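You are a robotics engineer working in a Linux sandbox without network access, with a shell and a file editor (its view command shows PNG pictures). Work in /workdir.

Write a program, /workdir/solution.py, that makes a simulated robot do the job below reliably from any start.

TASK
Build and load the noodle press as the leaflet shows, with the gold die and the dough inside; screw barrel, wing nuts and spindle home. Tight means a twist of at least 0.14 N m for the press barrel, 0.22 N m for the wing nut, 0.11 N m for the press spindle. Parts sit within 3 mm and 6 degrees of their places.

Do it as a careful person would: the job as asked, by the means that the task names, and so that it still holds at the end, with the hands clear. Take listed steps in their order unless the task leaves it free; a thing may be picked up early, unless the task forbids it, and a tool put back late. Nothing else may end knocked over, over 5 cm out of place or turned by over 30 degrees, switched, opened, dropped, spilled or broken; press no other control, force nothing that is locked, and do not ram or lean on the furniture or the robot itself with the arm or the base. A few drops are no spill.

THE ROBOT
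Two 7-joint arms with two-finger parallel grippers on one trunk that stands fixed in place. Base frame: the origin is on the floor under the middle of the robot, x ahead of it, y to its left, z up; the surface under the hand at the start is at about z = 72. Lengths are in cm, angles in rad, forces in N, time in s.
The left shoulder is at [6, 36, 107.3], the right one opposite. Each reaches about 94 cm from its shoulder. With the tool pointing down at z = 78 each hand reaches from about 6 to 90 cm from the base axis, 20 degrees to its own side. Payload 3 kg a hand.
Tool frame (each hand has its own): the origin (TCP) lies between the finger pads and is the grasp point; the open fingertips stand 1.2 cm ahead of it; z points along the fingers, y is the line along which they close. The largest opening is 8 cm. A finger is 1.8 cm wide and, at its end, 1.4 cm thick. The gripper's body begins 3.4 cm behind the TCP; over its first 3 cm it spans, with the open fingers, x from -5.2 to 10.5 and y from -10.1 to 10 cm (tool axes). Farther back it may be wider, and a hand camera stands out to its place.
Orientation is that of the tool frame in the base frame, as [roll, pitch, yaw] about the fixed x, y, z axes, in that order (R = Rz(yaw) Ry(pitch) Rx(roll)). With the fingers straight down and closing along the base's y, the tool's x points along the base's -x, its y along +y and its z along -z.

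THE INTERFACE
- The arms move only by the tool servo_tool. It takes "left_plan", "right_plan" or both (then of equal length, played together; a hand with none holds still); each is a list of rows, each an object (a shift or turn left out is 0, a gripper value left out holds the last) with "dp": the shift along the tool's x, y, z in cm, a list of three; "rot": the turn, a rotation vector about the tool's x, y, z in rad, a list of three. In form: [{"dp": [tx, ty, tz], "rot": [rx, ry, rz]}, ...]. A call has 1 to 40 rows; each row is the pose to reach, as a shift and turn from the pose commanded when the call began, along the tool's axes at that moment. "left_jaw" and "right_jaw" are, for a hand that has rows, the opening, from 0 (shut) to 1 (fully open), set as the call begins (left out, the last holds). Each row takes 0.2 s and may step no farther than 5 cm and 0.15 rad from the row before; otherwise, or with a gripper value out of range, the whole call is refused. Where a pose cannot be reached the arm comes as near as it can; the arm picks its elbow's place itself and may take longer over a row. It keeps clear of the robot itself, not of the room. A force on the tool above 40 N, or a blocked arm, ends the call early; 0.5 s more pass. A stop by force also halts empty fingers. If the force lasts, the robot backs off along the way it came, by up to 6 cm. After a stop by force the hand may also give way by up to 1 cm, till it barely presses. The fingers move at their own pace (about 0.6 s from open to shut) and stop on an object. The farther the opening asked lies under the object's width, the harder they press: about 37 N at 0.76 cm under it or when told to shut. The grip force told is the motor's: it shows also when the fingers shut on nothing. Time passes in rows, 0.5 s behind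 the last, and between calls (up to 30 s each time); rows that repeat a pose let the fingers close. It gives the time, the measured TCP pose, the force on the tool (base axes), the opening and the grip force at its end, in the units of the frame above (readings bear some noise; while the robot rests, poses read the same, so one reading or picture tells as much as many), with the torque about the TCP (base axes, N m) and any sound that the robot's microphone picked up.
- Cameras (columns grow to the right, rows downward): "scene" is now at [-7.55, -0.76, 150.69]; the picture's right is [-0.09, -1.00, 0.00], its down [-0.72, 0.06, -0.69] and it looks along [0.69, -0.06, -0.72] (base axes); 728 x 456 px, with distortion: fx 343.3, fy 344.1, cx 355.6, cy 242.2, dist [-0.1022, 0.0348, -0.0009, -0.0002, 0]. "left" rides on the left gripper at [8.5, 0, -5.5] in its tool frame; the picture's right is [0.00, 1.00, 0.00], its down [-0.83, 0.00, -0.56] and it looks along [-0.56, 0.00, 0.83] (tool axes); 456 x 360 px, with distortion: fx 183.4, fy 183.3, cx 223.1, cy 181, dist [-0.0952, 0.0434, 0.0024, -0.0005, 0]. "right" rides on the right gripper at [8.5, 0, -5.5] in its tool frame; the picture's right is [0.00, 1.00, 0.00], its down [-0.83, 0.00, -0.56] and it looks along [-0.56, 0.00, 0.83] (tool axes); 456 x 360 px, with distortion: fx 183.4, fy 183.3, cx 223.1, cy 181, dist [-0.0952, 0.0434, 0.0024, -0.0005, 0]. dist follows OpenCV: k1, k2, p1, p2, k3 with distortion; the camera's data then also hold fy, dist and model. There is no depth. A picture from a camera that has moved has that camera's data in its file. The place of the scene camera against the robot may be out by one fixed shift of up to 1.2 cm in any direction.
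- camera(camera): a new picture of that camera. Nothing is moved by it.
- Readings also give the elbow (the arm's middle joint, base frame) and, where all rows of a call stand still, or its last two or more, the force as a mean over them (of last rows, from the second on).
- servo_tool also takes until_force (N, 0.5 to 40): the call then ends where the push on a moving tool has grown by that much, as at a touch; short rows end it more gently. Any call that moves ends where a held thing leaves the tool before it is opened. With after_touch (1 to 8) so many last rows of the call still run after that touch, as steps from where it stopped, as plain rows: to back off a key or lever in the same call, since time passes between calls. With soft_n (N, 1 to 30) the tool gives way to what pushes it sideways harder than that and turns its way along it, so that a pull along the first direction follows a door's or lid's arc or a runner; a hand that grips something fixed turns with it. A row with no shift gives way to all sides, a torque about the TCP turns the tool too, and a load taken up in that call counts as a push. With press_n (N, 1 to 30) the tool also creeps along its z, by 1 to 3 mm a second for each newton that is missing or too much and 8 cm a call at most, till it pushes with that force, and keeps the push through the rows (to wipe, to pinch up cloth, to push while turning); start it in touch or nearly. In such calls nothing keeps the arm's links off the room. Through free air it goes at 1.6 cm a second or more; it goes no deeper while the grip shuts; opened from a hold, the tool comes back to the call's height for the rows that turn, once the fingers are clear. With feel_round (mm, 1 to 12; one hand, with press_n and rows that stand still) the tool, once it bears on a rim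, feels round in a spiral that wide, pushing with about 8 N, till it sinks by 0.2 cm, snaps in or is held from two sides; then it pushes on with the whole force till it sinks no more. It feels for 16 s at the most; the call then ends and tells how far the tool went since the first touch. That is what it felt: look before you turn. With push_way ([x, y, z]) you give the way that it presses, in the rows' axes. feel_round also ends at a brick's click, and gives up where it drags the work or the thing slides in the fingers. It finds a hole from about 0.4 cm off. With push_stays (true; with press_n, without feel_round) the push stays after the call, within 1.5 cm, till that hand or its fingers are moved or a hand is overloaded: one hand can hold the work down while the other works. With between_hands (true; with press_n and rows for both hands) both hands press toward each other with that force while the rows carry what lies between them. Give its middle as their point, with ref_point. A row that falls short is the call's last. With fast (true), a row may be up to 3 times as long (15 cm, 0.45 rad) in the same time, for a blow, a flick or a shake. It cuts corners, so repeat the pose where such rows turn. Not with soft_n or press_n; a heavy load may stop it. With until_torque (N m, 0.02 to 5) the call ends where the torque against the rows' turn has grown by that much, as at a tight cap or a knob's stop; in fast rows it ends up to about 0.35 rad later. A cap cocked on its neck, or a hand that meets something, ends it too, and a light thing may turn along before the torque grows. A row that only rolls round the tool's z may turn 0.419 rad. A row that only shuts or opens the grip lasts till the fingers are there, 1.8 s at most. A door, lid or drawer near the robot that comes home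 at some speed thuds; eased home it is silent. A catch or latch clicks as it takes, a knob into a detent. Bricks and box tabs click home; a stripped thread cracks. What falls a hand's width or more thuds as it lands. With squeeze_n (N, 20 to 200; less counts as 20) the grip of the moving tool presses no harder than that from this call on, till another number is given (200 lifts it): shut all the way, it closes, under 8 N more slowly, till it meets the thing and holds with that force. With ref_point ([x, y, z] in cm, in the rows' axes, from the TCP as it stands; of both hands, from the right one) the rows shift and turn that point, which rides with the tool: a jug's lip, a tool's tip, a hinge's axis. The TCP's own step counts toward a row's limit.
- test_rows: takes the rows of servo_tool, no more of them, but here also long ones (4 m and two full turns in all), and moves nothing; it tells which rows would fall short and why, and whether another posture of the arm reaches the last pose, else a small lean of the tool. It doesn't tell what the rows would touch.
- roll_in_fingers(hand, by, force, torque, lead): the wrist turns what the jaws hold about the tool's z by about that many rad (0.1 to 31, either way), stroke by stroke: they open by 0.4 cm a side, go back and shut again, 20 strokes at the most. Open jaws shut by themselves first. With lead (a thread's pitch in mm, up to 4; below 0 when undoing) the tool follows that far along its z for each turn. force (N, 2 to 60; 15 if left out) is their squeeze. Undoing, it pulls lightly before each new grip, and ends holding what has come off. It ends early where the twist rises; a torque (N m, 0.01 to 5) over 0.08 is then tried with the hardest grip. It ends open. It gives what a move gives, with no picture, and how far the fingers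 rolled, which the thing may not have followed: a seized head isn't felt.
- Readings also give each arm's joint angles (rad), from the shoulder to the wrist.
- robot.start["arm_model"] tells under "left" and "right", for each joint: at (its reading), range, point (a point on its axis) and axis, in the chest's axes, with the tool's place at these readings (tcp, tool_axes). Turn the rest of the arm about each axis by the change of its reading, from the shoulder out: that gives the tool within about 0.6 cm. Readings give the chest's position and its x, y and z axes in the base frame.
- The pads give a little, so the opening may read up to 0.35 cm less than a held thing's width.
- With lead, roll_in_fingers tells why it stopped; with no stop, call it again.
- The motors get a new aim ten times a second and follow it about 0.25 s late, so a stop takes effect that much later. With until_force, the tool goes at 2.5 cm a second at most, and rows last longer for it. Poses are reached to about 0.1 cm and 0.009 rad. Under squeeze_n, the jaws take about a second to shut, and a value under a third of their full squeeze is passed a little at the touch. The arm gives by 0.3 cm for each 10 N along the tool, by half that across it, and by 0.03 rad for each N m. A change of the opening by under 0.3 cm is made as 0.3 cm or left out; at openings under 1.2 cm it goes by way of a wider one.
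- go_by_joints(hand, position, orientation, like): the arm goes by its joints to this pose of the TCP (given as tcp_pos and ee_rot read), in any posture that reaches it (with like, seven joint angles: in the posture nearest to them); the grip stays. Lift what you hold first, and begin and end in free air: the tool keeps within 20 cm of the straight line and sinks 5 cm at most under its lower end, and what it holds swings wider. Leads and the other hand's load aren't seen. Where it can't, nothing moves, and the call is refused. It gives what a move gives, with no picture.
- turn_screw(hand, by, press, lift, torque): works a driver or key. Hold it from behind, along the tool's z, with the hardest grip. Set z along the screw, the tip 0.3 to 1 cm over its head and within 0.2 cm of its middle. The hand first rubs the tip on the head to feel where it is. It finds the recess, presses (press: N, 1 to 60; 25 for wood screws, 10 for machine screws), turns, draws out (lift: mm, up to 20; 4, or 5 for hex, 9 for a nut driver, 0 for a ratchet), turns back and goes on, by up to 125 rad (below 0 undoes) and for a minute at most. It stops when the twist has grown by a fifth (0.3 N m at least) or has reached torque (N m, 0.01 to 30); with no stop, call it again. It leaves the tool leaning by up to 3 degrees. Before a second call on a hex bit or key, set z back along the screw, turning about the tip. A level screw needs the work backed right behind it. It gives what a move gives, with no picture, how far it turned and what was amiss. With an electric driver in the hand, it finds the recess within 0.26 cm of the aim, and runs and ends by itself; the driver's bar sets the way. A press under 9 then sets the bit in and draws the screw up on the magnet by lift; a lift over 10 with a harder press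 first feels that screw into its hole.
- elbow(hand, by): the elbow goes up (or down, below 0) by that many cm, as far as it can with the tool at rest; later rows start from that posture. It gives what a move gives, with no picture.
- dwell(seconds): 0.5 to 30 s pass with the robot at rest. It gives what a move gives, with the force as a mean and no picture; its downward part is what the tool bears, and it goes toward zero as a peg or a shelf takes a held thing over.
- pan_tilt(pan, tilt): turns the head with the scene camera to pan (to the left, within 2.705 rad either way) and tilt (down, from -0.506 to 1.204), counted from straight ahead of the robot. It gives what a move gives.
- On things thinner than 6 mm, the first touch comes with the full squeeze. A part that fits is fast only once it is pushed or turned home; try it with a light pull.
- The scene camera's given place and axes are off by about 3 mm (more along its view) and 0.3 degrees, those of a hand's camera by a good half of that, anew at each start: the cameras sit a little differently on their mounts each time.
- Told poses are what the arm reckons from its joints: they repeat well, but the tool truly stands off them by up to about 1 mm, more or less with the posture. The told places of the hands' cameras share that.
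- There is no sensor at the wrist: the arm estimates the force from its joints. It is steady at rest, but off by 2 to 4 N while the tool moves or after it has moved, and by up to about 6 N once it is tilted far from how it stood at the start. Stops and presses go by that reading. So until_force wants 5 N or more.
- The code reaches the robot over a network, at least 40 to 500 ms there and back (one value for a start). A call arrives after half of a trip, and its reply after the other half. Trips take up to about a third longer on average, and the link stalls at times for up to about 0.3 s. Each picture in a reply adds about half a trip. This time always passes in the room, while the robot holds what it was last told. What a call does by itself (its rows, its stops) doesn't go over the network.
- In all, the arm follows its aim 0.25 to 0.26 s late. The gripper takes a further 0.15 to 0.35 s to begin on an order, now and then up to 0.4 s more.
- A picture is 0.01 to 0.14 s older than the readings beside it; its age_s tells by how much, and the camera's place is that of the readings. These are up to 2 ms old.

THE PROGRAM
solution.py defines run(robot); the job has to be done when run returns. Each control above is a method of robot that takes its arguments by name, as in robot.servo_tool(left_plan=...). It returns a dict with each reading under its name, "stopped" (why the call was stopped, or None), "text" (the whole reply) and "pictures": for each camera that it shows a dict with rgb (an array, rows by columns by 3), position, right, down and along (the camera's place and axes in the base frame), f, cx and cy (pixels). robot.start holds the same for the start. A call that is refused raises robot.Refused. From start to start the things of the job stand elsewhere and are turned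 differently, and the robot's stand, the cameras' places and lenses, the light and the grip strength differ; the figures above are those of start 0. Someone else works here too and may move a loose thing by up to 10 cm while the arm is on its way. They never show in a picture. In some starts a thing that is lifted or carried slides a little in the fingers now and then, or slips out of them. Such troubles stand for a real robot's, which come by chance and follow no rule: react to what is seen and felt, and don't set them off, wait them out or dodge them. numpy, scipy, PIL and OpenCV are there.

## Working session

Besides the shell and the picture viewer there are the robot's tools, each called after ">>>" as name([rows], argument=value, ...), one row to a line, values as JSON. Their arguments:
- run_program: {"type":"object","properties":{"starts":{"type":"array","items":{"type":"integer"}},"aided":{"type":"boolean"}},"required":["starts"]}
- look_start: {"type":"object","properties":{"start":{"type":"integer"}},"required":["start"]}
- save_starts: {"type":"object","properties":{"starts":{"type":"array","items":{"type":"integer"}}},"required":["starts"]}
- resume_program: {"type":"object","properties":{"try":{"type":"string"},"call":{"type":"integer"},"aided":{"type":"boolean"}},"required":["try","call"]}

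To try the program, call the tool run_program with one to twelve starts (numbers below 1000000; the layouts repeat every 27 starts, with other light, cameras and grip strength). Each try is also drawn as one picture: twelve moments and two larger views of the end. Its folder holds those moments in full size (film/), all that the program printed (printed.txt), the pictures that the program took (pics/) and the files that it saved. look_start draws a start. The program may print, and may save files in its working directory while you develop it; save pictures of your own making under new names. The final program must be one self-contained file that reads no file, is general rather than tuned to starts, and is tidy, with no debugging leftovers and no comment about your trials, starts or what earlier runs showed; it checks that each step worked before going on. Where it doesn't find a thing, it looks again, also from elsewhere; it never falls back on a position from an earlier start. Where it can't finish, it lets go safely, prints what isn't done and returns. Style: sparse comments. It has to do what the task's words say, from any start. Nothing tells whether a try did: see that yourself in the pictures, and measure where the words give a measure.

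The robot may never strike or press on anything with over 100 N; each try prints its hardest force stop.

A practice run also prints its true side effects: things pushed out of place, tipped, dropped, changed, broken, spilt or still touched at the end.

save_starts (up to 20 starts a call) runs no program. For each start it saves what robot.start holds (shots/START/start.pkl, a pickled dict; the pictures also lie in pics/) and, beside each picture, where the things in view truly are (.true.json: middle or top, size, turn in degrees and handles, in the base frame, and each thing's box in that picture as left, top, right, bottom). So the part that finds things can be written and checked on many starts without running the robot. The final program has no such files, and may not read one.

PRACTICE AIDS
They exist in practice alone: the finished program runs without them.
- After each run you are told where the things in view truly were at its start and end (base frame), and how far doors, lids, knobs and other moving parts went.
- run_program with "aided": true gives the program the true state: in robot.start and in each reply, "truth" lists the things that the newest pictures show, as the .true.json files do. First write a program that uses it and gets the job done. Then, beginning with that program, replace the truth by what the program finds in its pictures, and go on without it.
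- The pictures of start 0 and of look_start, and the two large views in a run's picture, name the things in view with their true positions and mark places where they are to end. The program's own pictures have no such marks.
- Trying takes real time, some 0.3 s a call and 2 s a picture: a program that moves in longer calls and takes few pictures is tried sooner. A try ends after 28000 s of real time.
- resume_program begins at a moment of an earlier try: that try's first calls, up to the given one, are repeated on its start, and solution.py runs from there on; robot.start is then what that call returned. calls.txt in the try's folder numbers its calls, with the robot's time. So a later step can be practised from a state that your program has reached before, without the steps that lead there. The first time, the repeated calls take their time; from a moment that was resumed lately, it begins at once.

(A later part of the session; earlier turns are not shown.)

```bash
cd /workdir; cat src/70_cell.py src/75_handling.py
```

```text
# ---------------------------------------------------------------- keeping track of the work place

KIT = ('bridge', 'yoke', 'cup', 'piston', 'die', 'spindle', 'ribbon die', 'barrel', 'dough', 'nut', 'nut')
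LEAST_SCORE = {**dict.fromkeys(('board', 'stand', *KIT), 0.5), 'die': 0.45, 'dough': 0.3, 'spindle': 0.3, 'ribbon die': 0.55}
CAMERA, CAMERA_SLOPE = np.array([8.5, 0, -5.5]), 0.594
LOOKOUTS = {'left': [(59, 20, 0.33), (69, 22, 0.42), (67, 7, 0.42), (59, 2, 0.33)],
            'right': [(59, -19, 0.33), (68, -17, 0.42), (69, -40, 0.42), (59, -42, 0.33)]}


def aimed(eye, yaw, slope):
    """The tool pose that puts the camera at eye, looking along yaw at this slope from the vertical."""
    R = turn(np.multiply.outer(yaw, Z)) @ turn(np.multiply.outer(CAMERA_SLOPE - slope, Y)) @ DOWN
    return pose(eye - R @ CAMERA, R)


def best_fit(thing, steps, views, world, slack, basis=np.eye(3)):
    """The best of the fits that start from where the thing is expected, and from these steps away."""
    starts = [Thing(thing.kind, moved(thing.T, np.kron(np.eye(2), basis) @ step)) for step in np.vstack([np.zeros(6), *steps])]
    fits = [fit(start, views, world, slack, basis=basis) for start in starts]
    return max(fits, key=lambda f: f.share + 0.03 * (f is fits[0]))


def rating(thing, views, known):
    return match(thing, np.zeros((1, 3)), views, clue_maps(thing.kind, views, known))[0]


class Cell:
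    def __init__(self, robot):
        self.robot, self.reply = robot, robot.start
        self.hands = {name: Hand(self, name) for name in SIDES}
        self.fixed, self.built, self.loose, self.mirages = [], [], [], []
        self.stand = self.home = None

    def obstacles(self, *without):
        return [t for t in (*self.fixed, self.stand, *self.built, *self.loose) if t and t not in without]

    def make_way(self, hand):
        for other in self.hands.values():
            if other is not hand and not other.parked:
                other.park()

    def known(self, kind):
        return next(t for t in self.obstacles() if t.kind == kind)

    def missing(self):
        kinds = list(KIT)
        for thing in self.built + self.loose:
            kinds.remove(thing.kind)
        return kinds

    def overview(self):
        views = []
        for hand in sorted(self.hands.values(), key=lambda h: (h.parked, h.name)):
            taken = []
            for x, y, slope in LOOKOUTS[hand.name]:
                hand.go(aimed(np.array([x, y, 105]), 0, slope), 8)
                taken.append(hand.look())
            if not hand.lens.calibrated:
                calibrate(taken)
            views += taken
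        return views

    def survey(self):
        """Looks over the whole table and brings the list of things up to date."""
        views = self.overview()
        if not self.stand:
            self.find_furnishings(views)
        for part in list(self.loose):
            thing, score = self.locate(part, views, 2.5)
            note('again', part.kind, score, thing)
            if score < LEAST_SCORE[part.kind]:
                self.loose.remove(part)
            elif norm(thing.p - part.p) > 0.5:
                part.T = thing.T
        for kind in self.missing():
            thing, score = find(kind, views, self.obstacles() + [t for t in self.mirages if t.kind == kind])
            note('survey', kind, score, thing)
            if score >= LEAST_SCORE[kind]:
                self.loose.append(thing)
        for kind in self.missing():
            self.search_closely(kind, views)

    def find_furnishings(self, views):
        board, score = find('board', views, [])
        if score < LEAST_SCORE['board']:
            raise Trouble('the board was not found')
        fixed = furnishings(board)
        stand, score = find('stand', views, fixed)
        if score < LEAST_SCORE['stand']:
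            raise Trouble('the stand was not found')
        self.fixed, self.stand, self.home = fixed + find_leaflet(views, [*fixed, stand]), stand, stand.T.copy()

    def search_closely(self, kind, views):
        for spot in spots(kind, views, clue_maps(kind, views, self.obstacles()), None, 0):
            if self.search_near(kind, spot, 3):
                return

    def search_near(self, kind, spot, within):
        spot = np.r_[spot[:2], floor_height(spot[None], self.obstacles())[0] + 1.5]
        views = self.look_at(spot, 2)
        thing, score = find(kind, views, self.obstacles(), spot, within) if views else (None, 0)
        note('closely', kind, score, thing)
        if score >= LEAST_SCORE[kind]:
            self.loose.append(thing)
        return score >= LEAST_SCORE[kind]

    def look_for(self, hand, part):
        """Finds a part that has got away: straight under where it was, near by, or anywhere."""
        views, known = [hand.look()], self.obstacles()
        over_barrel = self.built and self.built[-1].kind == 'barrel' and norm((part.p - self.stand.p)[:2]) < 4
        if part.kind == 'dough' and over_barrel and self.dough_is_in(self.look_at(self.built[-1].p + 3 * Z)):
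            return self.loose.append(Thing('dough', seats('dough', self.stand)[0]))
        drops = np.arange(0, footing(part, known)[0] + 0.5, 0.25)
        scores = match(part, -np.outer(drops, Z), views, clue_maps(part.kind, views, [])) if len(drops) else np.zeros(0)
        candidates = [find(part.kind, views, known, part.p, 4)]
        for drop in drops[np.argsort(-scores)[:2]]:
            thing = fit(Thing(part.kind, shifted(part.T, -drop * Z)), views, known, [0.3, 0.3, 0.3, 0.05, 0.05, 0.1]).thing
            if clearance(np.r_[thing.p, 1.0][None], [t for t in known if t.kind != 'board']) < 2 + 3 * (part.kind in BARS):
                candidates.append((thing, rating(thing, views, []) - 0.1))
        thing, score = max(candidates, key=lambda c: c[1])
        note('lost', part.kind, score, thing, [c[1] for c in candidates])
        if score >= LEAST_SCORE[part.kind]:
            self.loose.append(thing)
        elif not self.search_near(part.kind, part.p, 12):
            self.survey()

    def look_at(self, point, count=1, hands=SIDES):
        """Views of a point from near by, each from another side."""
        yaw, slope, far = (a.ravel() for a in np.meshgrid(np.arange(24) * np.pi / 12, (0.2, 0.4, 0.6, 0.8), (15, 19, 24)))
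        eyes = point - far[:, None] * (np.sin(slope)[:, None] * level(yaw) - np.cos(slope)[:, None] * Z)
        T, cost, views = aimed(eyes, yaw, slope), 0.6 * far + 5 * np.abs(slope - 0.5), []
        for thing in self.obstacles():
            local = carry(inv(thing.T), np.vstack([point, eyes]))
            cost += 10 * np.any([solid.hides(local[1:], local[0], 0.8) for solid in thing.shape.solids], 0)
        for _ in range(count):
            costs = {hand: cost + 3 * strain(hand.name, T, 8.0, self.obstacles()) + 4 * hand.parked
                     + np.abs(posture(hand.name, T)[1] - hand.roll) for hand in map(self.hands.get, hands)}
            hand = min(costs, key=lambda h: costs[h].min())
            best = costs[hand].argmin()
            if np.isfinite(costs[hand][best]):
                hand.go(T[best], 8)
                views.append(hand.look())
                cost += 2 * (7 - norm(eyes - eyes[best])).clip(0)
        return views

    def locate(self, part, views, within):
        known = self.obstacles(part)
        if part.p[2] < 78 and not (part.kind == 'spindle' and part.up[2] > 0.9):
            return find(part.kind, views, known, part.p, within + 3 * (part.kind in BARS))
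        thing = best_fit(part, np.outer([-0.35, 0.35], np.eye(6)[5]), views, known, [0.3, 0.3, 0.3, 0.03, 0.03, 0.2]).thing
        return thing, rating(thing, views, [])

    def inspect(self, part, grasp):
        """Looks at the part from above the grasp and corrects its pose. False if it is not where it was."""
        hand, least, views = self.hands[grasp.hand], LEAST_SCORE[part.kind], []
        for rise, opening in ((11, 8), (5, grasp.opening)):
            hand.go(shifted(grasp.T, rise * Z), opening)
            views.append(hand.look())
            thing, score = self.locate(part, views[-1:], 2.5)
            note('look', part.kind, score, thing)
            if score < 0.85 * least:
                thing, score = self.locate(part, views[-1:], 12)
                note('wide', part.kind, score, thing)
            if score >= least and norm(thing.p - part.p) > 1.5:
                part.T = thing.T
                return False
        thing, score = self.locate(part, views, 2.5)
        note('both', part.kind, score, thing)
        if score < 0.85 * least:
            self.loose.remove(part)
            self.mirages.append(part)
            if not self.search_near(part.kind, part.p, 12):
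                self.survey()
            return False
        part.T = thing.T
        return True

    def dough_is_in(self, views):
        """The empty bore mirrors the gold die; dough that is stuck in the mouth is bright."""
        barrel, shares = self.known('barrel'), []
        points = barrel.p + np.c_[ring(0.9, 12), np.full(12, 1.25)]
        for view in views:
            at_mouth = points + (view.eye - points) * 1.65 / (view.eye[2] - points[0, 2])
            uv = view.project(points[norm((at_mouth - barrel.p)[:, :2]) < 1.55])
            if len(uv):
                shares += list(lookup(view.likeness('die') + view.likeness('dough'), uv[None]).ravel())
        note('bore', 'dough', np.mean(shares), None, len(shares))
        return len(shares) > 2 and np.mean(shares) < 0.45

    def follow_stand(self, views, world, slack=0.25):
        """Corrects the pose of the stand, and with it that of the parts on it."""
        result = fit(self.stand, views, [t for t in world if t is not self.stand], [slack, slack, 0.06, 0, 0, slack / 10],
                     (1.2 * slack, 0.6 * slack, 0.15, 0.06, 0.0))
        note('stand', 'stand', result.share, result.thing, result.sight)
        motion = shifted(result.thing.T, (self.stand.p - result.thing.p) * Z) @ inv(self.stand.T)
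        for thing in (self.stand, *self.built):
            thing.T = motion @ thing.T
        return result.share

    def follow_load(self, hand, view):
        """Corrects how the part sits in the fingers, and tells how well it is seen there."""
        slides = [sign * step for sign in (-1, 1) for step in np.diag([0.6, 0, 0.6, 0, 0.15, 0])[[0, 2, 4]]]
        result = best_fit(hand.held, slides, [view], [], [0.25, 0.04, 0.1, 0.005, 0.03, 0.05], hand.T[:3, :3])
        note('held', hand.load.kind, result.share, result.thing, result.sight, (inv(hand.T) @ result.thing.T - hand.load.T)[:3, 3], rating(result.thing, [view], []))
        hand.load.T = inv(hand.T) @ result.thing.T
        return rating(result.thing, [view], [])


# ---------------------------------------------------------------- taking and putting down

LIGHT_GRIP, FIRM_GRIP, FULL_GRIP = 20, 28, 200
AWKWARD = 16
# Heights above the seat: where the part first meets it, under which the part counts as in, and how deep it is led.
# feel: how wide to feel round where it catches, in mm
Descent = namedtuple('Descent', 'rim entered deepest feel')


def adapted(move, before, part):
    """The move for the part as it really lies, or None if it has to be planned again."""
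    axis = 2 if part.kind in ROUND else slice(0, 3)
    choices = before @ spin(np.array([0, np.pi]))
    before = min(choices, key=lambda T: np.abs(T[:3, axis] - part.T[:3, axis]).max())
    if move.grasp.cost > 9 or np.abs(before[:3, axis] - part.T[:3, axis]).max() > 0.06 or norm(before[:3, 3] - part.p) > 0.5:
        return None
    change = rotvec(part.T @ inv(before)) * Z if part.kind not in ROUND else swing(before[:3, 2], part.T[:3, 2]) * Z
    return move._replace(grasp=move.grasp._replace(T=pose(part.p, turn(change)) @ pose(-before[:3, 3]) @ move.grasp.T))


def take(cell, part, plan, depth=0):
    """Plans a move, checks it from near by and lifts the part. Returns the move, or None if nothing was lifted."""
    move = plan(cell.obstacles(part))
    if clear_way(cell, part, plan, move, depth):
        return None
    for attempt in range(4):
        before, seen_from = part.T, move.grasp
        if not cell.inspect(part, seen_from):
            return None
        move = adapted(move, before, part) or plan(cell.obstacles(part))
        if move is None:
            return None
        if attempt or move.grasp.hand == seen_from.hand:
            note('move', part.kind, move.cost, part, move.grasp.hand, move.grasp.hold, move.place is not None and move.place[:3, 3])
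            grip(cell, part, move.grasp)
            return move


def pinch_dough(hand, standing_up):
    """Closes till the fingers just bear on the dough; an opening far under its width would dent it."""
    for attempt, width in enumerate([2.82, 2.81, 2.8, 2.78, *np.arange(2.75, 2.2, -0.06)]):
        hand.line(hand.T @ spin(0.2 * (standing_up and attempt in (1, 3))), jaw=3.5 + 0.04 * (attempt % 3), squeeze_n=LIGHT_GRIP)
        hand.set_jaw(width)
        forces = [hand.reading('grasp_force')]
        for _ in range(2):
            hand.wait()
            forces.append(hand.reading('grasp_force'))
        note('pinch', 'dough', width, None, hand.opening, *forces)
        if np.mean(forces[1:]) > 0.55 and min(forces[1:]) > 0.25 and hand.opening < 2.87:
            return
    raise Trouble('the fingers did not feel the dough')


def grip(cell, part, grasp):
    hand = cell.hands[grasp.hand]
    part.tried_grasps.append(grasp.T)
    hand.go(shifted(grasp.T, 5 * Z), grasp.opening)
    for force in (6, 8, 10):
        touched = hand.touch_down(grasp.T, force, 0.45)
        if hand.p[2] < grasp.T[2, 3] + 0.4:
            break
    else:
        raise Trouble(f'the fingers did not get down beside the {part.kind}')
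    if touched and tip_room(grasp.T, (grasp.opening, grasp.hold.width), cell.obstacles()) < 0.3:
        hand.rise(0.1)
    if part.kind == 'dough':
        pinch_dough(hand, standing(part))
    else:
        hand.set_jaw(0, squeeze_n=LIGHT_GRIP if part.kind == 'cup' else FULL_GRIP)
    note('grip', part.kind, hand.opening, None, hand.reading('grasp_force'), hand.p - grasp.T[:3, 3])
    if abs(hand.opening - grasp.hold.width) > 0.6:
        hand.set_jaw(max(grasp.opening, hand.opening + 0.5))
        raise Trouble(f'the fingers did not close on the {part.kind} as planned')
    in_hand = inv(hand.T) @ grasp.T @ grasp.in_hand
    in_hand[1, 3] = grasp.in_hand[1, 3]
    if part.p[2] > 80 and 'force' in (hand.line(shifted(hand.T, 0.6 * Z), 0.15, until_force=14) or ''):
        hand.set_jaw(grasp.opening)
        raise Trouble(f'the {part.kind} does not come off')
    hand.load, hand.grasp = Thing(part.kind, in_hand), grasp
    cell.loose.remove(part)
    hand.line(shifted(hand.T, 4.5 * Z), 1.5)
    hand.check_hold()
    if part.kind == 'dough' and not still_holds(cell, hand):
        raise Trouble('the dough slipped out of the fingers')


def still_holds(cell, hand):
    return hand.feels_load() and (hand.load.kind != 'dough' or cell.follow_load(hand, hand.look()) > LEAST_SCORE['dough'])


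def release(hand, opening):
    """Lets go, withdraws upward and returns the part as it was left."""
    part = hand.held
    hand.set_jaw(opening)
    hand.load = None
    hand.rise(5)
    return part


def put_down(cell, hand, place):
    kind, resting = hand.load.kind, place @ hand.grasp.in_hand
    if kind == 'spindle' and resting[2, 2] > 0.9:
        return stand_in_block(cell, hand, resting)
    place = shifted(place, max(0, resting[2, 3] - (place @ hand.load.T)[2, 3]) * Z * (kind == 'dough'))
    hand.go(shifted(place, 2 * Z))
    for force in (5.5, 7.5):
        hand.touch_down(shifted(place, (0 if kind == 'dough' else -0.3) * Z), force, 0.3)
        if hand.p[2] < place[2, 3] + 0.3:
            break
    part = laid_flat(release(hand, hand.grasp.opening), cell.obstacles())
    part.T[2, 3] -= footing(part, cell.obstacles())[0] * (kind in BARS)
    cell.loose.append(part)
    return part


def upright_at(T, p):
    return pose(p, turn(swing(T[:3, 2], Z)) @ T[:3, :3])


def stand_in_block(cell, hand, resting):
    block = cell.known('block')
    for _ in range(3):
        hand.go(shifted(upright_at(resting, block.p + 3.3 * Z) @ inv(hand.load.T), 4.6 * Z))
        view = hand.look()
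        cell.follow_load(hand, view)
        result = fit(block, [view], [*cell.obstacles(block), hand.held], [0.2, 0.2, 0.06, 0, 0, 0.01])
        note('block', 'block', result.share, result.thing, result.sight)
        block.T[:2, 3] = result.thing.p[:2]
        seat = upright_at(resting, block.p + 3.3 * Z)
        if lower(hand, seat, Descent(2.6, 1.6, 0.0, 7)):
            release(hand, hand.grasp.opening)
            cell.loose.append(Thing('spindle', seat))
            return cell.loose[-1]
    raise Trouble('the spindle did not go into its block')


def lower(hand, seat, descent):
    """Lowers the held part into its seat, feeling round where it catches. True if it went in."""
    goal = seat @ inv(hand.load.T)
    hand.settle(shifted(goal, (descent.rim + 0.4) * Z))
    for attempt in range(4):
        hand.touch_down(shifted(goal, descent.deepest * Z), 6 + attempt, 0.2 if hand.p[2] - goal[2, 3] < 4 else 0.4)
        hand.check_hold()
        note('lower', hand.load.kind, hand.p[2] - goal[2, 3], hand.held, hand.reading('contact_force'))
        if hand.p[2] - goal[2, 3] < descent.entered:
            return True
        if descent.feel:
            found = hand.feel_round(descent.feel)
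            hand.check_hold()
            note('felt', hand.load.kind, hand.p[2] - goal[2, 3], hand.held, hand.p - goal[:3, 3], hand.reading('contact_force'))
            if not found and attempt:
                break
            if found and hand.p[2] - goal[2, 3] < descent.entered + 0.25:
                return True
            goal[:2, 3] = hand.p[:2] if found else goal[:2, 3]
    return False


def bring(cell, kind, stud):
    """Gets a part into a hand, held so that it can be seated."""
    part, moves = None, 0
    for _ in range(9):
        targets = seats(kind, cell.stand, stud)
        if part not in cell.loose:
            part = nearest_loose(cell, kind, targets[0, :3, 3])
        hands = seating_hands(kind, targets, cell.obstacles(part))
        move = take(cell, part, lambda world: plan_step(part, world, hands, targets, leeway=10 * moves))
        if move and move.place is None:
            return cell.hands[move.grasp.hand]
        if move:
            part, moves = put_down(cell, cell.hands[move.grasp.hand], move.place), moves + 1
    raise Trouble(f'the {kind} could not be taken the right way')


def nearest_loose(cell, kind, point):
    if not any(t.kind == kind for t in cell.loose):
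        cell.mirages = []
        cell.survey()
    if not any(t.kind == kind for t in cell.loose):
        raise Trouble(f'the {kind} was not found')
    return min((t for t in cell.loose if t.kind == kind), key=lambda t: norm(t.p - point))


def ease(part, world):
    """The cost of the best grasp there is."""
    return min([g.cost for g in any_grasps(part, world)[:1]] + [99])


def move_aside(cell, part, keep_free=(), depth=0):
    """Puts the part down where it is easy to take once the press is built."""
    future = [*finished_press(cell.stand), *keep_free]
    hands = seating_hands(part.kind, seats(part.kind, cell.stand, np.sign((inv(cell.stand.T) @ part.T)[0, 3]) * POST
                                           * (part.kind == 'nut')), cell.fixed + [cell.stand])
    for _ in range(5):
        move = take(cell, part, lambda world: plan_step(part, world, hands, None, future), depth)
        if move:
            put_down(cell, cell.hands[move.grasp.hand], move.place)
        if move or part not in cell.loose:
            return
    raise Trouble(f'the {part.kind} could not be moved aside')


def lies_on(upper, part):
    hull = carry(part.T, part.shape.hull)
    above = np.c_[hull[hull[:, 2] > part.p[2]] + 0.7 * Z, np.zeros((hull[:, 2] > part.p[2]).sum())]
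    return upper.p[2] > part.p[2] and clearance(above[None], [upper])[0] < 0


def clear_way(cell, part, plan, move, depth):
    """Moves what hinders the plan for the part: another part, or the stand while it is bare. True if it did so."""
    others = [t for t in cell.loose if t is not part and t.kind != 'ribbon die'] if depth < 2 else []
    keep_free = [Thing('elbow room', pose(part.p))]
    for other in others:
        if lies_on(other, part):
            move_aside(cell, other, keep_free, depth + 1)
            return True
    if move and move.grasp.cost < AWKWARD + 6 * (part.kind == 'nut'):
        return False
    if not cell.built and depth < 2 and ease(part, [*cell.fixed, cell.stand]) >= AWKWARD and make_room(cell, part, depth):
        return True
    near = [t for t in others if not move or norm(t.p - part.p) < t.shape.radius + part.shape.radius + 8]
    plans = [(plan(cell.obstacles(part, other)), other) for other in near]
    freed, other = min((p for p in plans if p[0]), key=lambda p: p[0].cost + 5 * (p[1].kind in BARS), default=(None, None))
    if freed and (not move or freed.grasp.cost < move.grasp.cost - 8):
        if freed.place is not None:
            resting = freed.place @ freed.grasp.in_hand
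            keep_free += [Thing(part.kind, resting), Thing('elbow room', pose(resting[:3, 3]))]
        move_aside(cell, other, keep_free, depth + 1)
        return True
    if not move and not (part.kind in BARS and drag_nearer(cell, part)):
        raise Trouble(f'there is no way to take the {part.kind}')
    return not move


def drag_nearer(cell, bar):
    plan = plan_drag(bar, cell.obstacles(bar))
    if plan is None:
        return False
    hand = cell.hands[plan[0]]
    hand.go(shifted(plan[1], 4 * Z), 0)
    thing, score = cell.locate(bar, [hand.look()], 2.5)
    note('drag', bar.kind, score, thing)
    if score >= LEAST_SCORE[bar.kind]:
        bar.T = thing.T
        _, start, end = plan_drag(bar, cell.obstacles(bar)) or plan
        hand.go(shifted(start, 2 * Z))
        hand.touch_down(shifted(start, -0.7 * Z), 6, 0.2)
        note('hook', bar.kind, hand.p[2] - start[2, 3], None, hand.reading('contact_force'))
        hand.line(shifted(end, (hand.p[2] - start[2, 3]) * Z), 0.4, press_n=8, push_way=list(map(float, -hand.T[2, :3])))
        note('hooked', bar.kind, hand.p[2] - start[2, 3], None, hand.reading('contact_force'))
        hand.rise(5)
    cell.loose.remove(bar)
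    if not cell.search_near(bar.kind, bar.p, 10):
        cell.survey()
    return True


def make_room(cell, part=None, depth=0):
    """Slides the stand to a better place, or first moves a part that is in its way. True if it did either."""
    world = cell.obstacles()
    move = plan_shift(cell.stand, cell.home, world, part)
    beside = [t for t in cell.loose if t is not part and t.kind != 'ribbon die'
              and clearance(np.r_[t.p, t.shape.radius][None], [cell.stand]) < 3]
    for other in beside if depth < 2 and (move is None or move.cost > AWKWARD) else ():
        freed = plan_shift(cell.stand, cell.home, [t for t in world if t is not other], part)
        if freed and freed.cost < (move.cost - 6 if move else np.inf):
            move_aside(cell, other, [Thing('stand', freed.place @ freed.grasp.in_hand)], depth + 1)
            return True
    if move:
        shift_stand(cell, move)
    return move is not None


def shift_stand(cell, move):
    hand = cell.hands[move.grasp.hand]
    hand.go(shifted(move.grasp.T, 6 * Z), move.grasp.opening)
    cell.follow_stand([hand.look()], cell.obstacles())
    start = cell.stand.T @ inv(move.grasp.in_hand)
    hand.settle(shifted(start, 5 * Z), 0.1)
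    for force in (8, 10):
        hand.touch_down(start, force, 0.45)
        if hand.p[2] < start[2, 3] + 0.5:
            break
    else:
        raise Trouble('the fingers did not get down beside the post')
    hand.set_jaw(0, squeeze_n=FULL_GRIP)
    hand.line(shifted(start, 1.2 * Z), 0.4)
    hand.line(shifted(move.place, 1.2 * Z), 0.5)
    hand.line(shifted(hand.T, (start[2, 3] - hand.p[2]) * Z), 0.3)
    note('shift', 'stand', hand.opening, None, hand.reading('contact_force'), hand.p - move.place[:3, 3], move.place[:3, 3] - start[:3, 3])
    cell.stand.T = move.place @ move.grasp.in_hand
    hand.set_jaw(move.grasp.opening + 1)
    hand.rise(6)
    cell.follow_stand(cell.look_at(cell.stand.p + 6 * Z, 2, [hand.name]), cell.obstacles(), 1.5)


def prepare(cell):
    """Fetches the parts that the built press would shut in, and brings the stand into reach of the hands."""
    if not cell.stand:
        cell.survey()
    for _ in range(12):
        bare = [*cell.fixed, cell.stand]
        shut_in = next((t for t in cell.loose if t.kind != 'ribbon die'
                        and clearance(np.r_[t.p, t.shape.radius + 10][None], [cell.stand]) < 3
                        and ease(t, bare + finished_press(cell.stand) * (t.kind not in ('cup', 'bridge')))
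                        > max(AWKWARD - 4, ease(t, cell.fixed) + 6)), None)
        if shut_in:
            move_aside(cell, shut_in)
        elif stand_strain(cell.stand) < 3 and displacement(cell.stand.T, cell.home) < 1.07 or not make_room(cell):
            return
```

```bash
cd /workdir; cat src/80_steps.py; cat tmp/dev.py; cat tmp/mkdev.sh; ls src tmp
```

```text
# ---------------------------------------------------------------- the steps of the leaflet

DESCENTS = {
    'cup': Descent(0.4, 0.6, -0.3, 0), 'bridge': Descent(11.7, 0.6, -0.3, 3), 'die': Descent(0.6, 0.35, 0.1, 3),
    'barrel': Descent(1.1, 0.9, 0.2, 0), 'dough': Descent(4.8, 4.2, 3.8, 0), 'piston': Descent(1.6, 0.9, 0.25, 0),
    'yoke': Descent(2.7, 0.5, -0.3, 3), 'nut': Descent(1.5, 1.1, 0.4, 5), 'spindle': Descent(2.0, 1.4, 0.45, 4)}
# turn, travel: how far the part turns and sinks at the least; rise: the TCP above it; opening, jaw: to wind back and to drive it
Thread = namedtuple('Thread', 'tight turn travel rise opening jaw pace options')
THREADS = {
    'barrel': Thread(0.14, 18, 0.2, 2.75, 5.0, 0, 0.3, dict(squeeze_n=FIRM_GRIP, until_torque=0.55)),
    'nut': Thread(0.22, 44, 0.7, 0.42, 4.7, 1.9, 0.4, dict(squeeze_n=FIRM_GRIP, until_torque=0.8)),
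    'spindle': Thread(0.11, 28, 0.6, 2.7, 5.2, 0, 0.25, dict(squeeze_n=LIGHT_GRIP, until_torque=0.5, press_n=3))}
TWIST_MARGIN = 0.25
# the half-open fingers drive a nut's wings like a fork: the wings' lag behind them as a stroke begins and ends
FORK_LAG = (0.25, 0.66)


def sweep(hand, p, opening, world):
    """The widest range of yaws in which the hand can turn about the vertical through p, from its anticlockwise end."""
    side = SIDES[hand.name]
    yaws = np.sort(np.arctan2(p[1] + 36 * side, p[0] - 6) - side * np.linspace(*ROLL_RANGE, 108))[::-1]
    cost = strain(hand.name, tool(p, yaws), opening, world)
    runs = [list(run) for free, run in itertools.groupby(range(len(yaws)), lambda i: cost[i] < cost.min() + 14) if free]
    if not runs:
        raise Trouble('the hand cannot turn over the press')
    longest = max(runs, key=len)
    return yaws[longest[0]], yaws[longest[-1]]


def choose_seat(cell, hand, stud):
    kind = hand.load.kind
    targets = seats(kind, cell.stand, stud)
    T = targets @ inv(hand.load.T)
    cost = seat_strain(hand.name, hand.load.T, hand.grasp.hold.width, targets, cell.obstacles())
    roll = posture(hand.name, T)[1]
    if kind in ('nut', 'spindle'):
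        cost += 3 * SIDES[hand.name] * roll
    else:
        cost += 0.5 * np.abs(roll - hand.roll)
    if not np.isfinite(cost.min()):
        raise Trouble(f'the {kind} cannot be brought to its place')
    return cost.argmin()


def seat(cell, hand, stud):
    """Carries the held part over its place, measures both there and lowers it. Returns the pose of the seat."""
    kind, choice = hand.load.kind, choose_seat(cell, hand, stud)
    descent = DESCENTS[kind]

    def goal():
        return seats(kind, cell.stand, stud)[choice] @ inv(hand.load.T)

    for attempt in range(4):
        expected = goal()
        hand.go(shifted(expected, (descent.rim + 2) * Z))
        view = hand.look()
        if cell.follow_load(hand, view) < LEAST_SCORE[kind] / 2:
            raise Trouble(f'the {kind} is not in the fingers as it was taken')
        cell.follow_stand([view], [*cell.obstacles(), hand.held])
        if (attempt or norm((goal() - expected)[:3, 3]) < 0.35) and lower(hand, goal() @ hand.load.T, descent):
            return goal() @ hand.load.T
    raise Trouble(f'the {kind} did not go into its place')


def twirl(hand, angle, pace, jaw=None, at=None, **options):
    """Turns the hand clockwise about its own axis, once the fingers have moved and it stands at the point."""
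    waits = 2 * (jaw is not None or at is not None)
    angles = np.r_[np.zeros(waits), np.linspace(0, angle, int(np.ceil(abs(angle) / pace)) + 1)[1:]]
    shift = np.zeros(3) if at is None else carry(inv(hand.T), at[None])[0]
    return hand.send([shift] * len(angles), np.outer(angles, Z), jaw, **options) if len(angles) else None


def wind_back(hand, point, yaw, opening):
    twirl(hand, hand.yaw - yaw, 0.4, opening, point)
    hand.settle(tool(point, yaw), 0.13)


def resists(hand, twist):
    """Grips and turns on in small steps; true once the part stands against this twist."""
    hand.set_jaw(0)
    before = -np.inf
    for _ in range(7):
        twirl(hand, 0.03, 0.1)
        note('more', 'screw', hand.twist, None, hand.opening, hand.reading('grasp_force'), twist)
        if hand.twist > twist or min(hand.twist, before) > twist - 0.09:
            return True
        before = hand.twist
    return False


def start_thread(cell, hand, nut):
    """Turns the nut by the tips of its wings with a light push, so that the thread takes."""
    last = sweep(hand, nut.p + 0.3 * Z, THREADS['nut'].opening, cell.obstacles(nut))[1]
    twirl(hand, max(hand.yaw - last - 0.3, 0), 0.4, press_n=4, squeeze_n=LIGHT_GRIP)
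    nut.T = pose(nut.p) @ spin(hand.yaw + np.pi / 2)


def screw(cell, hand, part):
    """Turns the part stroke by stroke; true once it is tight."""
    thread, forked = THREADS[part.kind], part.kind == 'nut'
    first, last = sweep(hand, part.p + thread.rise * Z, thread.opening, cell.obstacles(part))
    note('sweep', part.kind, first, None, last)
    turned, idle = 0.0, [0.0]
    while turned < 1.7 * thread.turn:
        centre = part.p + (thread.rise + thread.travel * max(0, 1 - turned / thread.turn)) * Z
        start = first - (first - heading(part.T) + FORK_LAG[0]) % np.pi * forked
        wind_back(hand, centre, start, thread.opening)
        tight = thread.tight + TWIST_MARGIN + np.median(idle)
        if turned > thread.turn and resists(hand, tight):
            return True
        stopped = twirl(hand, hand.yaw - last - 0.22, thread.pace, thread.jaw, **thread.options)
        note('stroke', part.kind, turned, None, hand.twist, hand.opening, hand.reading('grasp_force'), (stopped or '')[15:60], hand.p - part.p, hand.reading('contact_force'))
        turned += max(start - hand.yaw - np.ptp(FORK_LAG) * forked, 1)
        part.T = pose(part.p) @ spin(hand.yaw + FORK_LAG[1])
        if not stopped:
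            idle.append(hand.twist)
        elif 'torque' in stopped and resists(hand, tight):
            return True
    return False


STEPS = [('cup', 0), ('bridge', 0), ('die', 0), ('barrel', 0), ('dough', 0), ('piston', 0), ('yoke', 0),
         ('nut', -POST), ('nut', POST), ('spindle', 0)]


def is_near(part, place, height):
    off = part.p - place
    return norm(off[:2]) < (0.2 if part.kind == 'cup' else 0.35) and abs(off[2]) < height and part.up[2] > 0.99


def sits_right(cell, part, views):
    cell.follow_stand(views, cell.obstacles())
    if part.kind == 'dough':
        return cell.dough_is_in(views)
    turns = np.outer([-0.35, 0.35], np.eye(6)[5]) * (part.kind in THREADS)
    thing = best_fit(part, turns, views, cell.obstacles(part), [0.3, 0.3, 0.2, 0.03, 0.03, 0.2]).thing
    note('seated', part.kind, rating(thing, views, []), thing, thing.p - part.p)
    return rating(thing, views, []) > (0.68 if part.kind == 'die' else 0.35) and is_near(thing, part.p, 0.3)


def reach_for(cell, part, stud):
    """Brings a hand down around a part that is on its thread."""
    world, thread = cell.obstacles(part), THREADS[part.kind]
    hand = cell.hands[seating_hands(part.kind, seats(part.kind, cell.stand, stud), world)[0]]
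    centre = part.p + (thread.rise + thread.travel) * Z
    goal = tool(centre, np.mean(sweep(hand, centre, thread.opening, world)))
    hand.go(shifted(goal, 5 * Z), thread.opening + 0.6)
    if hand.touch_down(goal, 9, 0.4):
        raise Trouble(f'the fingers did not get down beside the {part.kind}')
    return hand


def install(cell, kind, stud):
    place = seats(kind, cell.stand, stud)[0]
    part = next((t for t in cell.built + cell.loose if t.kind == kind and is_near(t, place[:3, 3], 0.55)), None)
    if part is None:
        hand = bring(cell, kind, stud)
        part, hand.load = Thing(kind, seat(cell, hand, stud)), None
        cell.built.append(part)
        if kind == 'nut':
            start_thread(cell, hand, part)
    else:
        if part in cell.loose:
            cell.loose.remove(part)
            cell.built.append(part)
        part.T = place @ spin((heading(part.T) - heading(place)) * (kind == 'nut'))
        if kind not in THREADS:
            return
        hand = reach_for(cell, part, stud)
    tight = kind not in THREADS or screw(cell, hand, part)
    hand.set_jaw(THREADS[kind].opening if kind in THREADS else min(hand.grasp.hold.width + 1.0, hand.grasp.hold.opening))
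    hand.rise(6)
    if not (sits_right(cell, part, [hand.look()]) or sits_right(cell, part, cell.look_at(part.p + Z, 2, [hand.name]))):
        cell.built.remove(part)
        cell.look_for(hand, Thing(kind, shifted(part.T, (5 if kind == 'dough' else 1.5) * Z)))
        raise Trouble(f'the {kind} is not in its place')
    if not tight:
        raise Trouble(f'the {kind} is not tight')


def set_aside(cell, hand):
    grasp = hand.grasp
    taken = Thing(hand.load.kind, grasp.T @ grasp.in_hand)
    move = plan_move(taken, cell.obstacles(), [grasp], standing(taken))
    put_down(cell, hand, move.place if move else grasp.T)


def recover(cell, thoroughly):
    """Leaves the hands empty and in free air, and finds out where things are now."""
    for hand in cell.hands.values():
        if hand.load and still_holds(cell, hand):
            set_aside(cell, hand)
        elif hand.load:
            part, hand.load = hand.held, None
            hand.set_jaw(hand.grasp.opening)
            hand.rise(np.clip(part.p[2] + 9 - hand.p[2], 3, 9) if part.p[2] < 85 else 2)
            cell.look_for(hand, part)
        elif not hand.parked:
            if hand.reading('grasp_force') > 1:
                hand.set_jaw(hand.opening + 1)
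            hand.rise(np.clip(98 - hand.p[2], 0, 5))
    if thoroughly:
        cell.survey()


def persist(cell, name, action):
    """Tries a step until it works; false if it will not."""
    for attempt in range(7):
        try:
            if attempt:
                recover(cell, attempt in (3, 5))
            action()
            return True
        except (Trouble, cell.robot.Refused) as trouble:
            print(f'{name}: {trouble}')
    return False


def withdraw(cell):
    for hand in cell.hands.values():
        try:
            if hand.load:
                hand.touch_down(shifted(hand.T, (TABLE + 1.5 - hand.p[2]) * Z), 8, 0.5)
                release(hand, hand.grasp.opening)
            if not hand.parked:
                hand.park()
        except (Trouble, cell.robot.Refused) as trouble:
            print(f'the {hand.name} hand could not withdraw: {trouble}')


def run(robot):
    cell = Cell(robot)
    to_do = list(STEPS)
    if persist(cell, 'preparation', lambda: prepare(cell)) or cell.stand:
        while to_do and persist(cell, to_do[0][0], lambda: install(cell, *to_do[0])):
            to_do.pop(0)
    withdraw(cell)
    print('Not done: ' + ', '.join(kind for kind, _ in to_do) if to_do else 'The press is built and loaded.')


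# ---- development only
import pickle, time, traceback
NAMES={'press bridge':'bridge','round-hole die':'die','ribbon die':'ribbon die','noodle cup':'cup','noodle dough roll':'dough','piston':'piston','press yoke':'yoke','press barrel':'barrel','wing nut':'nut','press spindle':'spindle','press stand':'stand','noodle press kit board':'board'}
_print=print
_LOG=open('log.txt','w')
def log(*a): _print(*a,file=_LOG,flush=True)
def print(*a): log('!!',*a); _print(*a)
DEV=dict(log=[],truth=[],cell=None,calls=0)
np.set_printoptions(precision=2,suppress=True,linewidth=200)
def tl(r):
    T=r.get('truth') or []
    return T['things'] if isinstance(T,dict) else T
class Spy:
    def __init__(s,robot): s._r=robot; s.start=robot.start; s.Refused=robot.Refused
    def __getattr__(s,n):
        f=getattr(s._r,n)
        def g(**k):
            DEV['calls']+=1
            r=f(**k)
            if n!='camera':
                hs=[h for h in SIDES if h+'_plan' in k or k.get('hand')==h]
                DEV.setdefault('readings',[]).append(dict(call=DEV['calls'],name=n,time=r['time'],stopped=r.get('stopped'),opts={a:(len(b) if a.endswith('_plan') else b) for a,b in k.items()},hand=hs[0] if hs else None,
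                    **({a:r[hs[0]+'_'+a] for a in ('tcp_pos','ee_rot','joint angles','elbow','contact_force','ft_torque','opening','grasp_force')} if hs else {})))
            if n=='camera': DEV['last']=r
            elif r.get('stopped') and 'as much as was asked' not in r['stopped']: log('   > stop:',r['stopped'][:200])
            elif 'out of reach' in r.get('text',''): log('   >',[x[:200] for x in r['text'].split('\n') if 'out of reach' in x])
            if 'heard' in r.get('text',''): log('   >',[x[:100] for x in r['text'].split('\n') if 'heard' in x])
            return r
        return g
_look=Hand.look
def look(s):
    v=_look(s); L=tl(DEV['last']); p=dict(v.picture); p['png']=cv2.imencode('.png',p.pop('rgb'))[1]
    for t in L:
        DEV['truth']=[o for o in DEV['truth'] if o['name']!=t['name'] or (t['name']=='wing nut' and any(o is q for q in L))]+[t]
    DEV['log'].append(dict(hand=s.name,pic=p,truth=L,T=s.T,opening=s.opening,call=DEV['calls'],notes=[],lens=s.lens.__dict__,
        world=[(t.kind,t.T.copy()) for t in s.cell.obstacles()],load=s.load and (s.load.kind,s.load.T.copy())))
    return v
Hand.look=look
def note(tag,kind,value,thing=None,*more):
    out='%4d #%d v%d %s %s %.2f'%(DEV['cell'].reply['time'],DEV['calls'],len(DEV['log'])-1,tag,kind,value)
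    if thing is not None:
        out+=' %s t%.0f'%(thing.p,np.degrees(np.arccos(np.clip(thing.T[2,2],-1,1))))
        if kind in BARS+('stand',): out+=' y%.1f'%np.degrees(heading(thing.T))
        T=[t for t in DEV['truth'] if NAMES.get(t['name'])==kind]
        if T and tag not in('lower','felt','move'):
            t=min(T,key=lambda t:norm(thing.p-t['centre'])); e=thing.p-t['centre']
            out+=' ERR %s t%d'%(e[:2] if kind=='stand' else e,t.get('tilt',-1))+(' y%d'%t.get('yaw',0) if kind in BARS+('stand','nut','spindle') else '')
        if DEV['log']: DEV['log'][-1]['notes'].append((tag,kind,thing.T.copy()))
    log(out,*[('%.2f'%m if isinstance(m,float) else 'hold%s'%((m.anchor,m.width,m.use),) if isinstance(m,Hold) else m) for m in more])
_init=Cell.__init__
def init(s,robot): _init(s,robot); DEV['cell']=s
Cell.__init__=init
_run=run
def run(robot):
    try: _run(Spy(robot))
    except Exception: print(traceback.format_exc()[-1500:])
    pickle.dump(DEV['log'],open('log.pkl','wb')); pickle.dump(DEV.get('readings'),open('readings.pkl','wb'))
    _print('end at %d s'%DEV['cell'].reply['time'])
_install=install
def install(cell,kind,stud):
    pack=lambda L:[(t.kind,t.T.copy()) for t in L]
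    DEV.setdefault('states',{})[DEV['calls']]=dict(step=(kind,stud),fixed=pack(cell.fixed),built=pack(cell.built),loose=pack(cell.loose),stand=cell.stand.T.copy(),home=cell.home,
        hands={n:(h.parked,dict(h.lens.__dict__)) for n,h in cell.hands.items()})
    pickle.dump(DEV['states'],open('states.pkl','wb'))
    log('== %s at call %d'%(kind,DEV['calls']))
    return _install(cell,kind,stud)
cd /workdir; cat src/[0-8]*.py tmp/dev.py $1 > solution.py; python3 -m pyflakes solution.py 2>/dev/null; python3 -c "import ast;ast.parse(open('solution.py').read())"
src:
10_geometry.py
20_shapes.py
30_body.py
40_planning.py
50_view.py
55_find.py
60_hand.py
70_cell.py
75_handling.py
80_steps.py

tmp:
base.py
bundle.py
closetest.py
collect.py
data.py
dev.py
dl.py
dry.py
dryall.sh
ex.sh
ex_head.txt
findtest.py
geo.py
last.sh
lib.py
list.py
m1.py
mkcollect.sh
mkdev.sh
mont.py
nuttest.py
ov.py
p1.txt
p2.txt
par.sh
plantest.py
reach.py
resume.py
sheet.py
sheet0.png
sheet1.png
sheet2.png
shifttest.py
sub.py
t.py
t2.py
truthcell.py
v.png
v1.png
x.py
```

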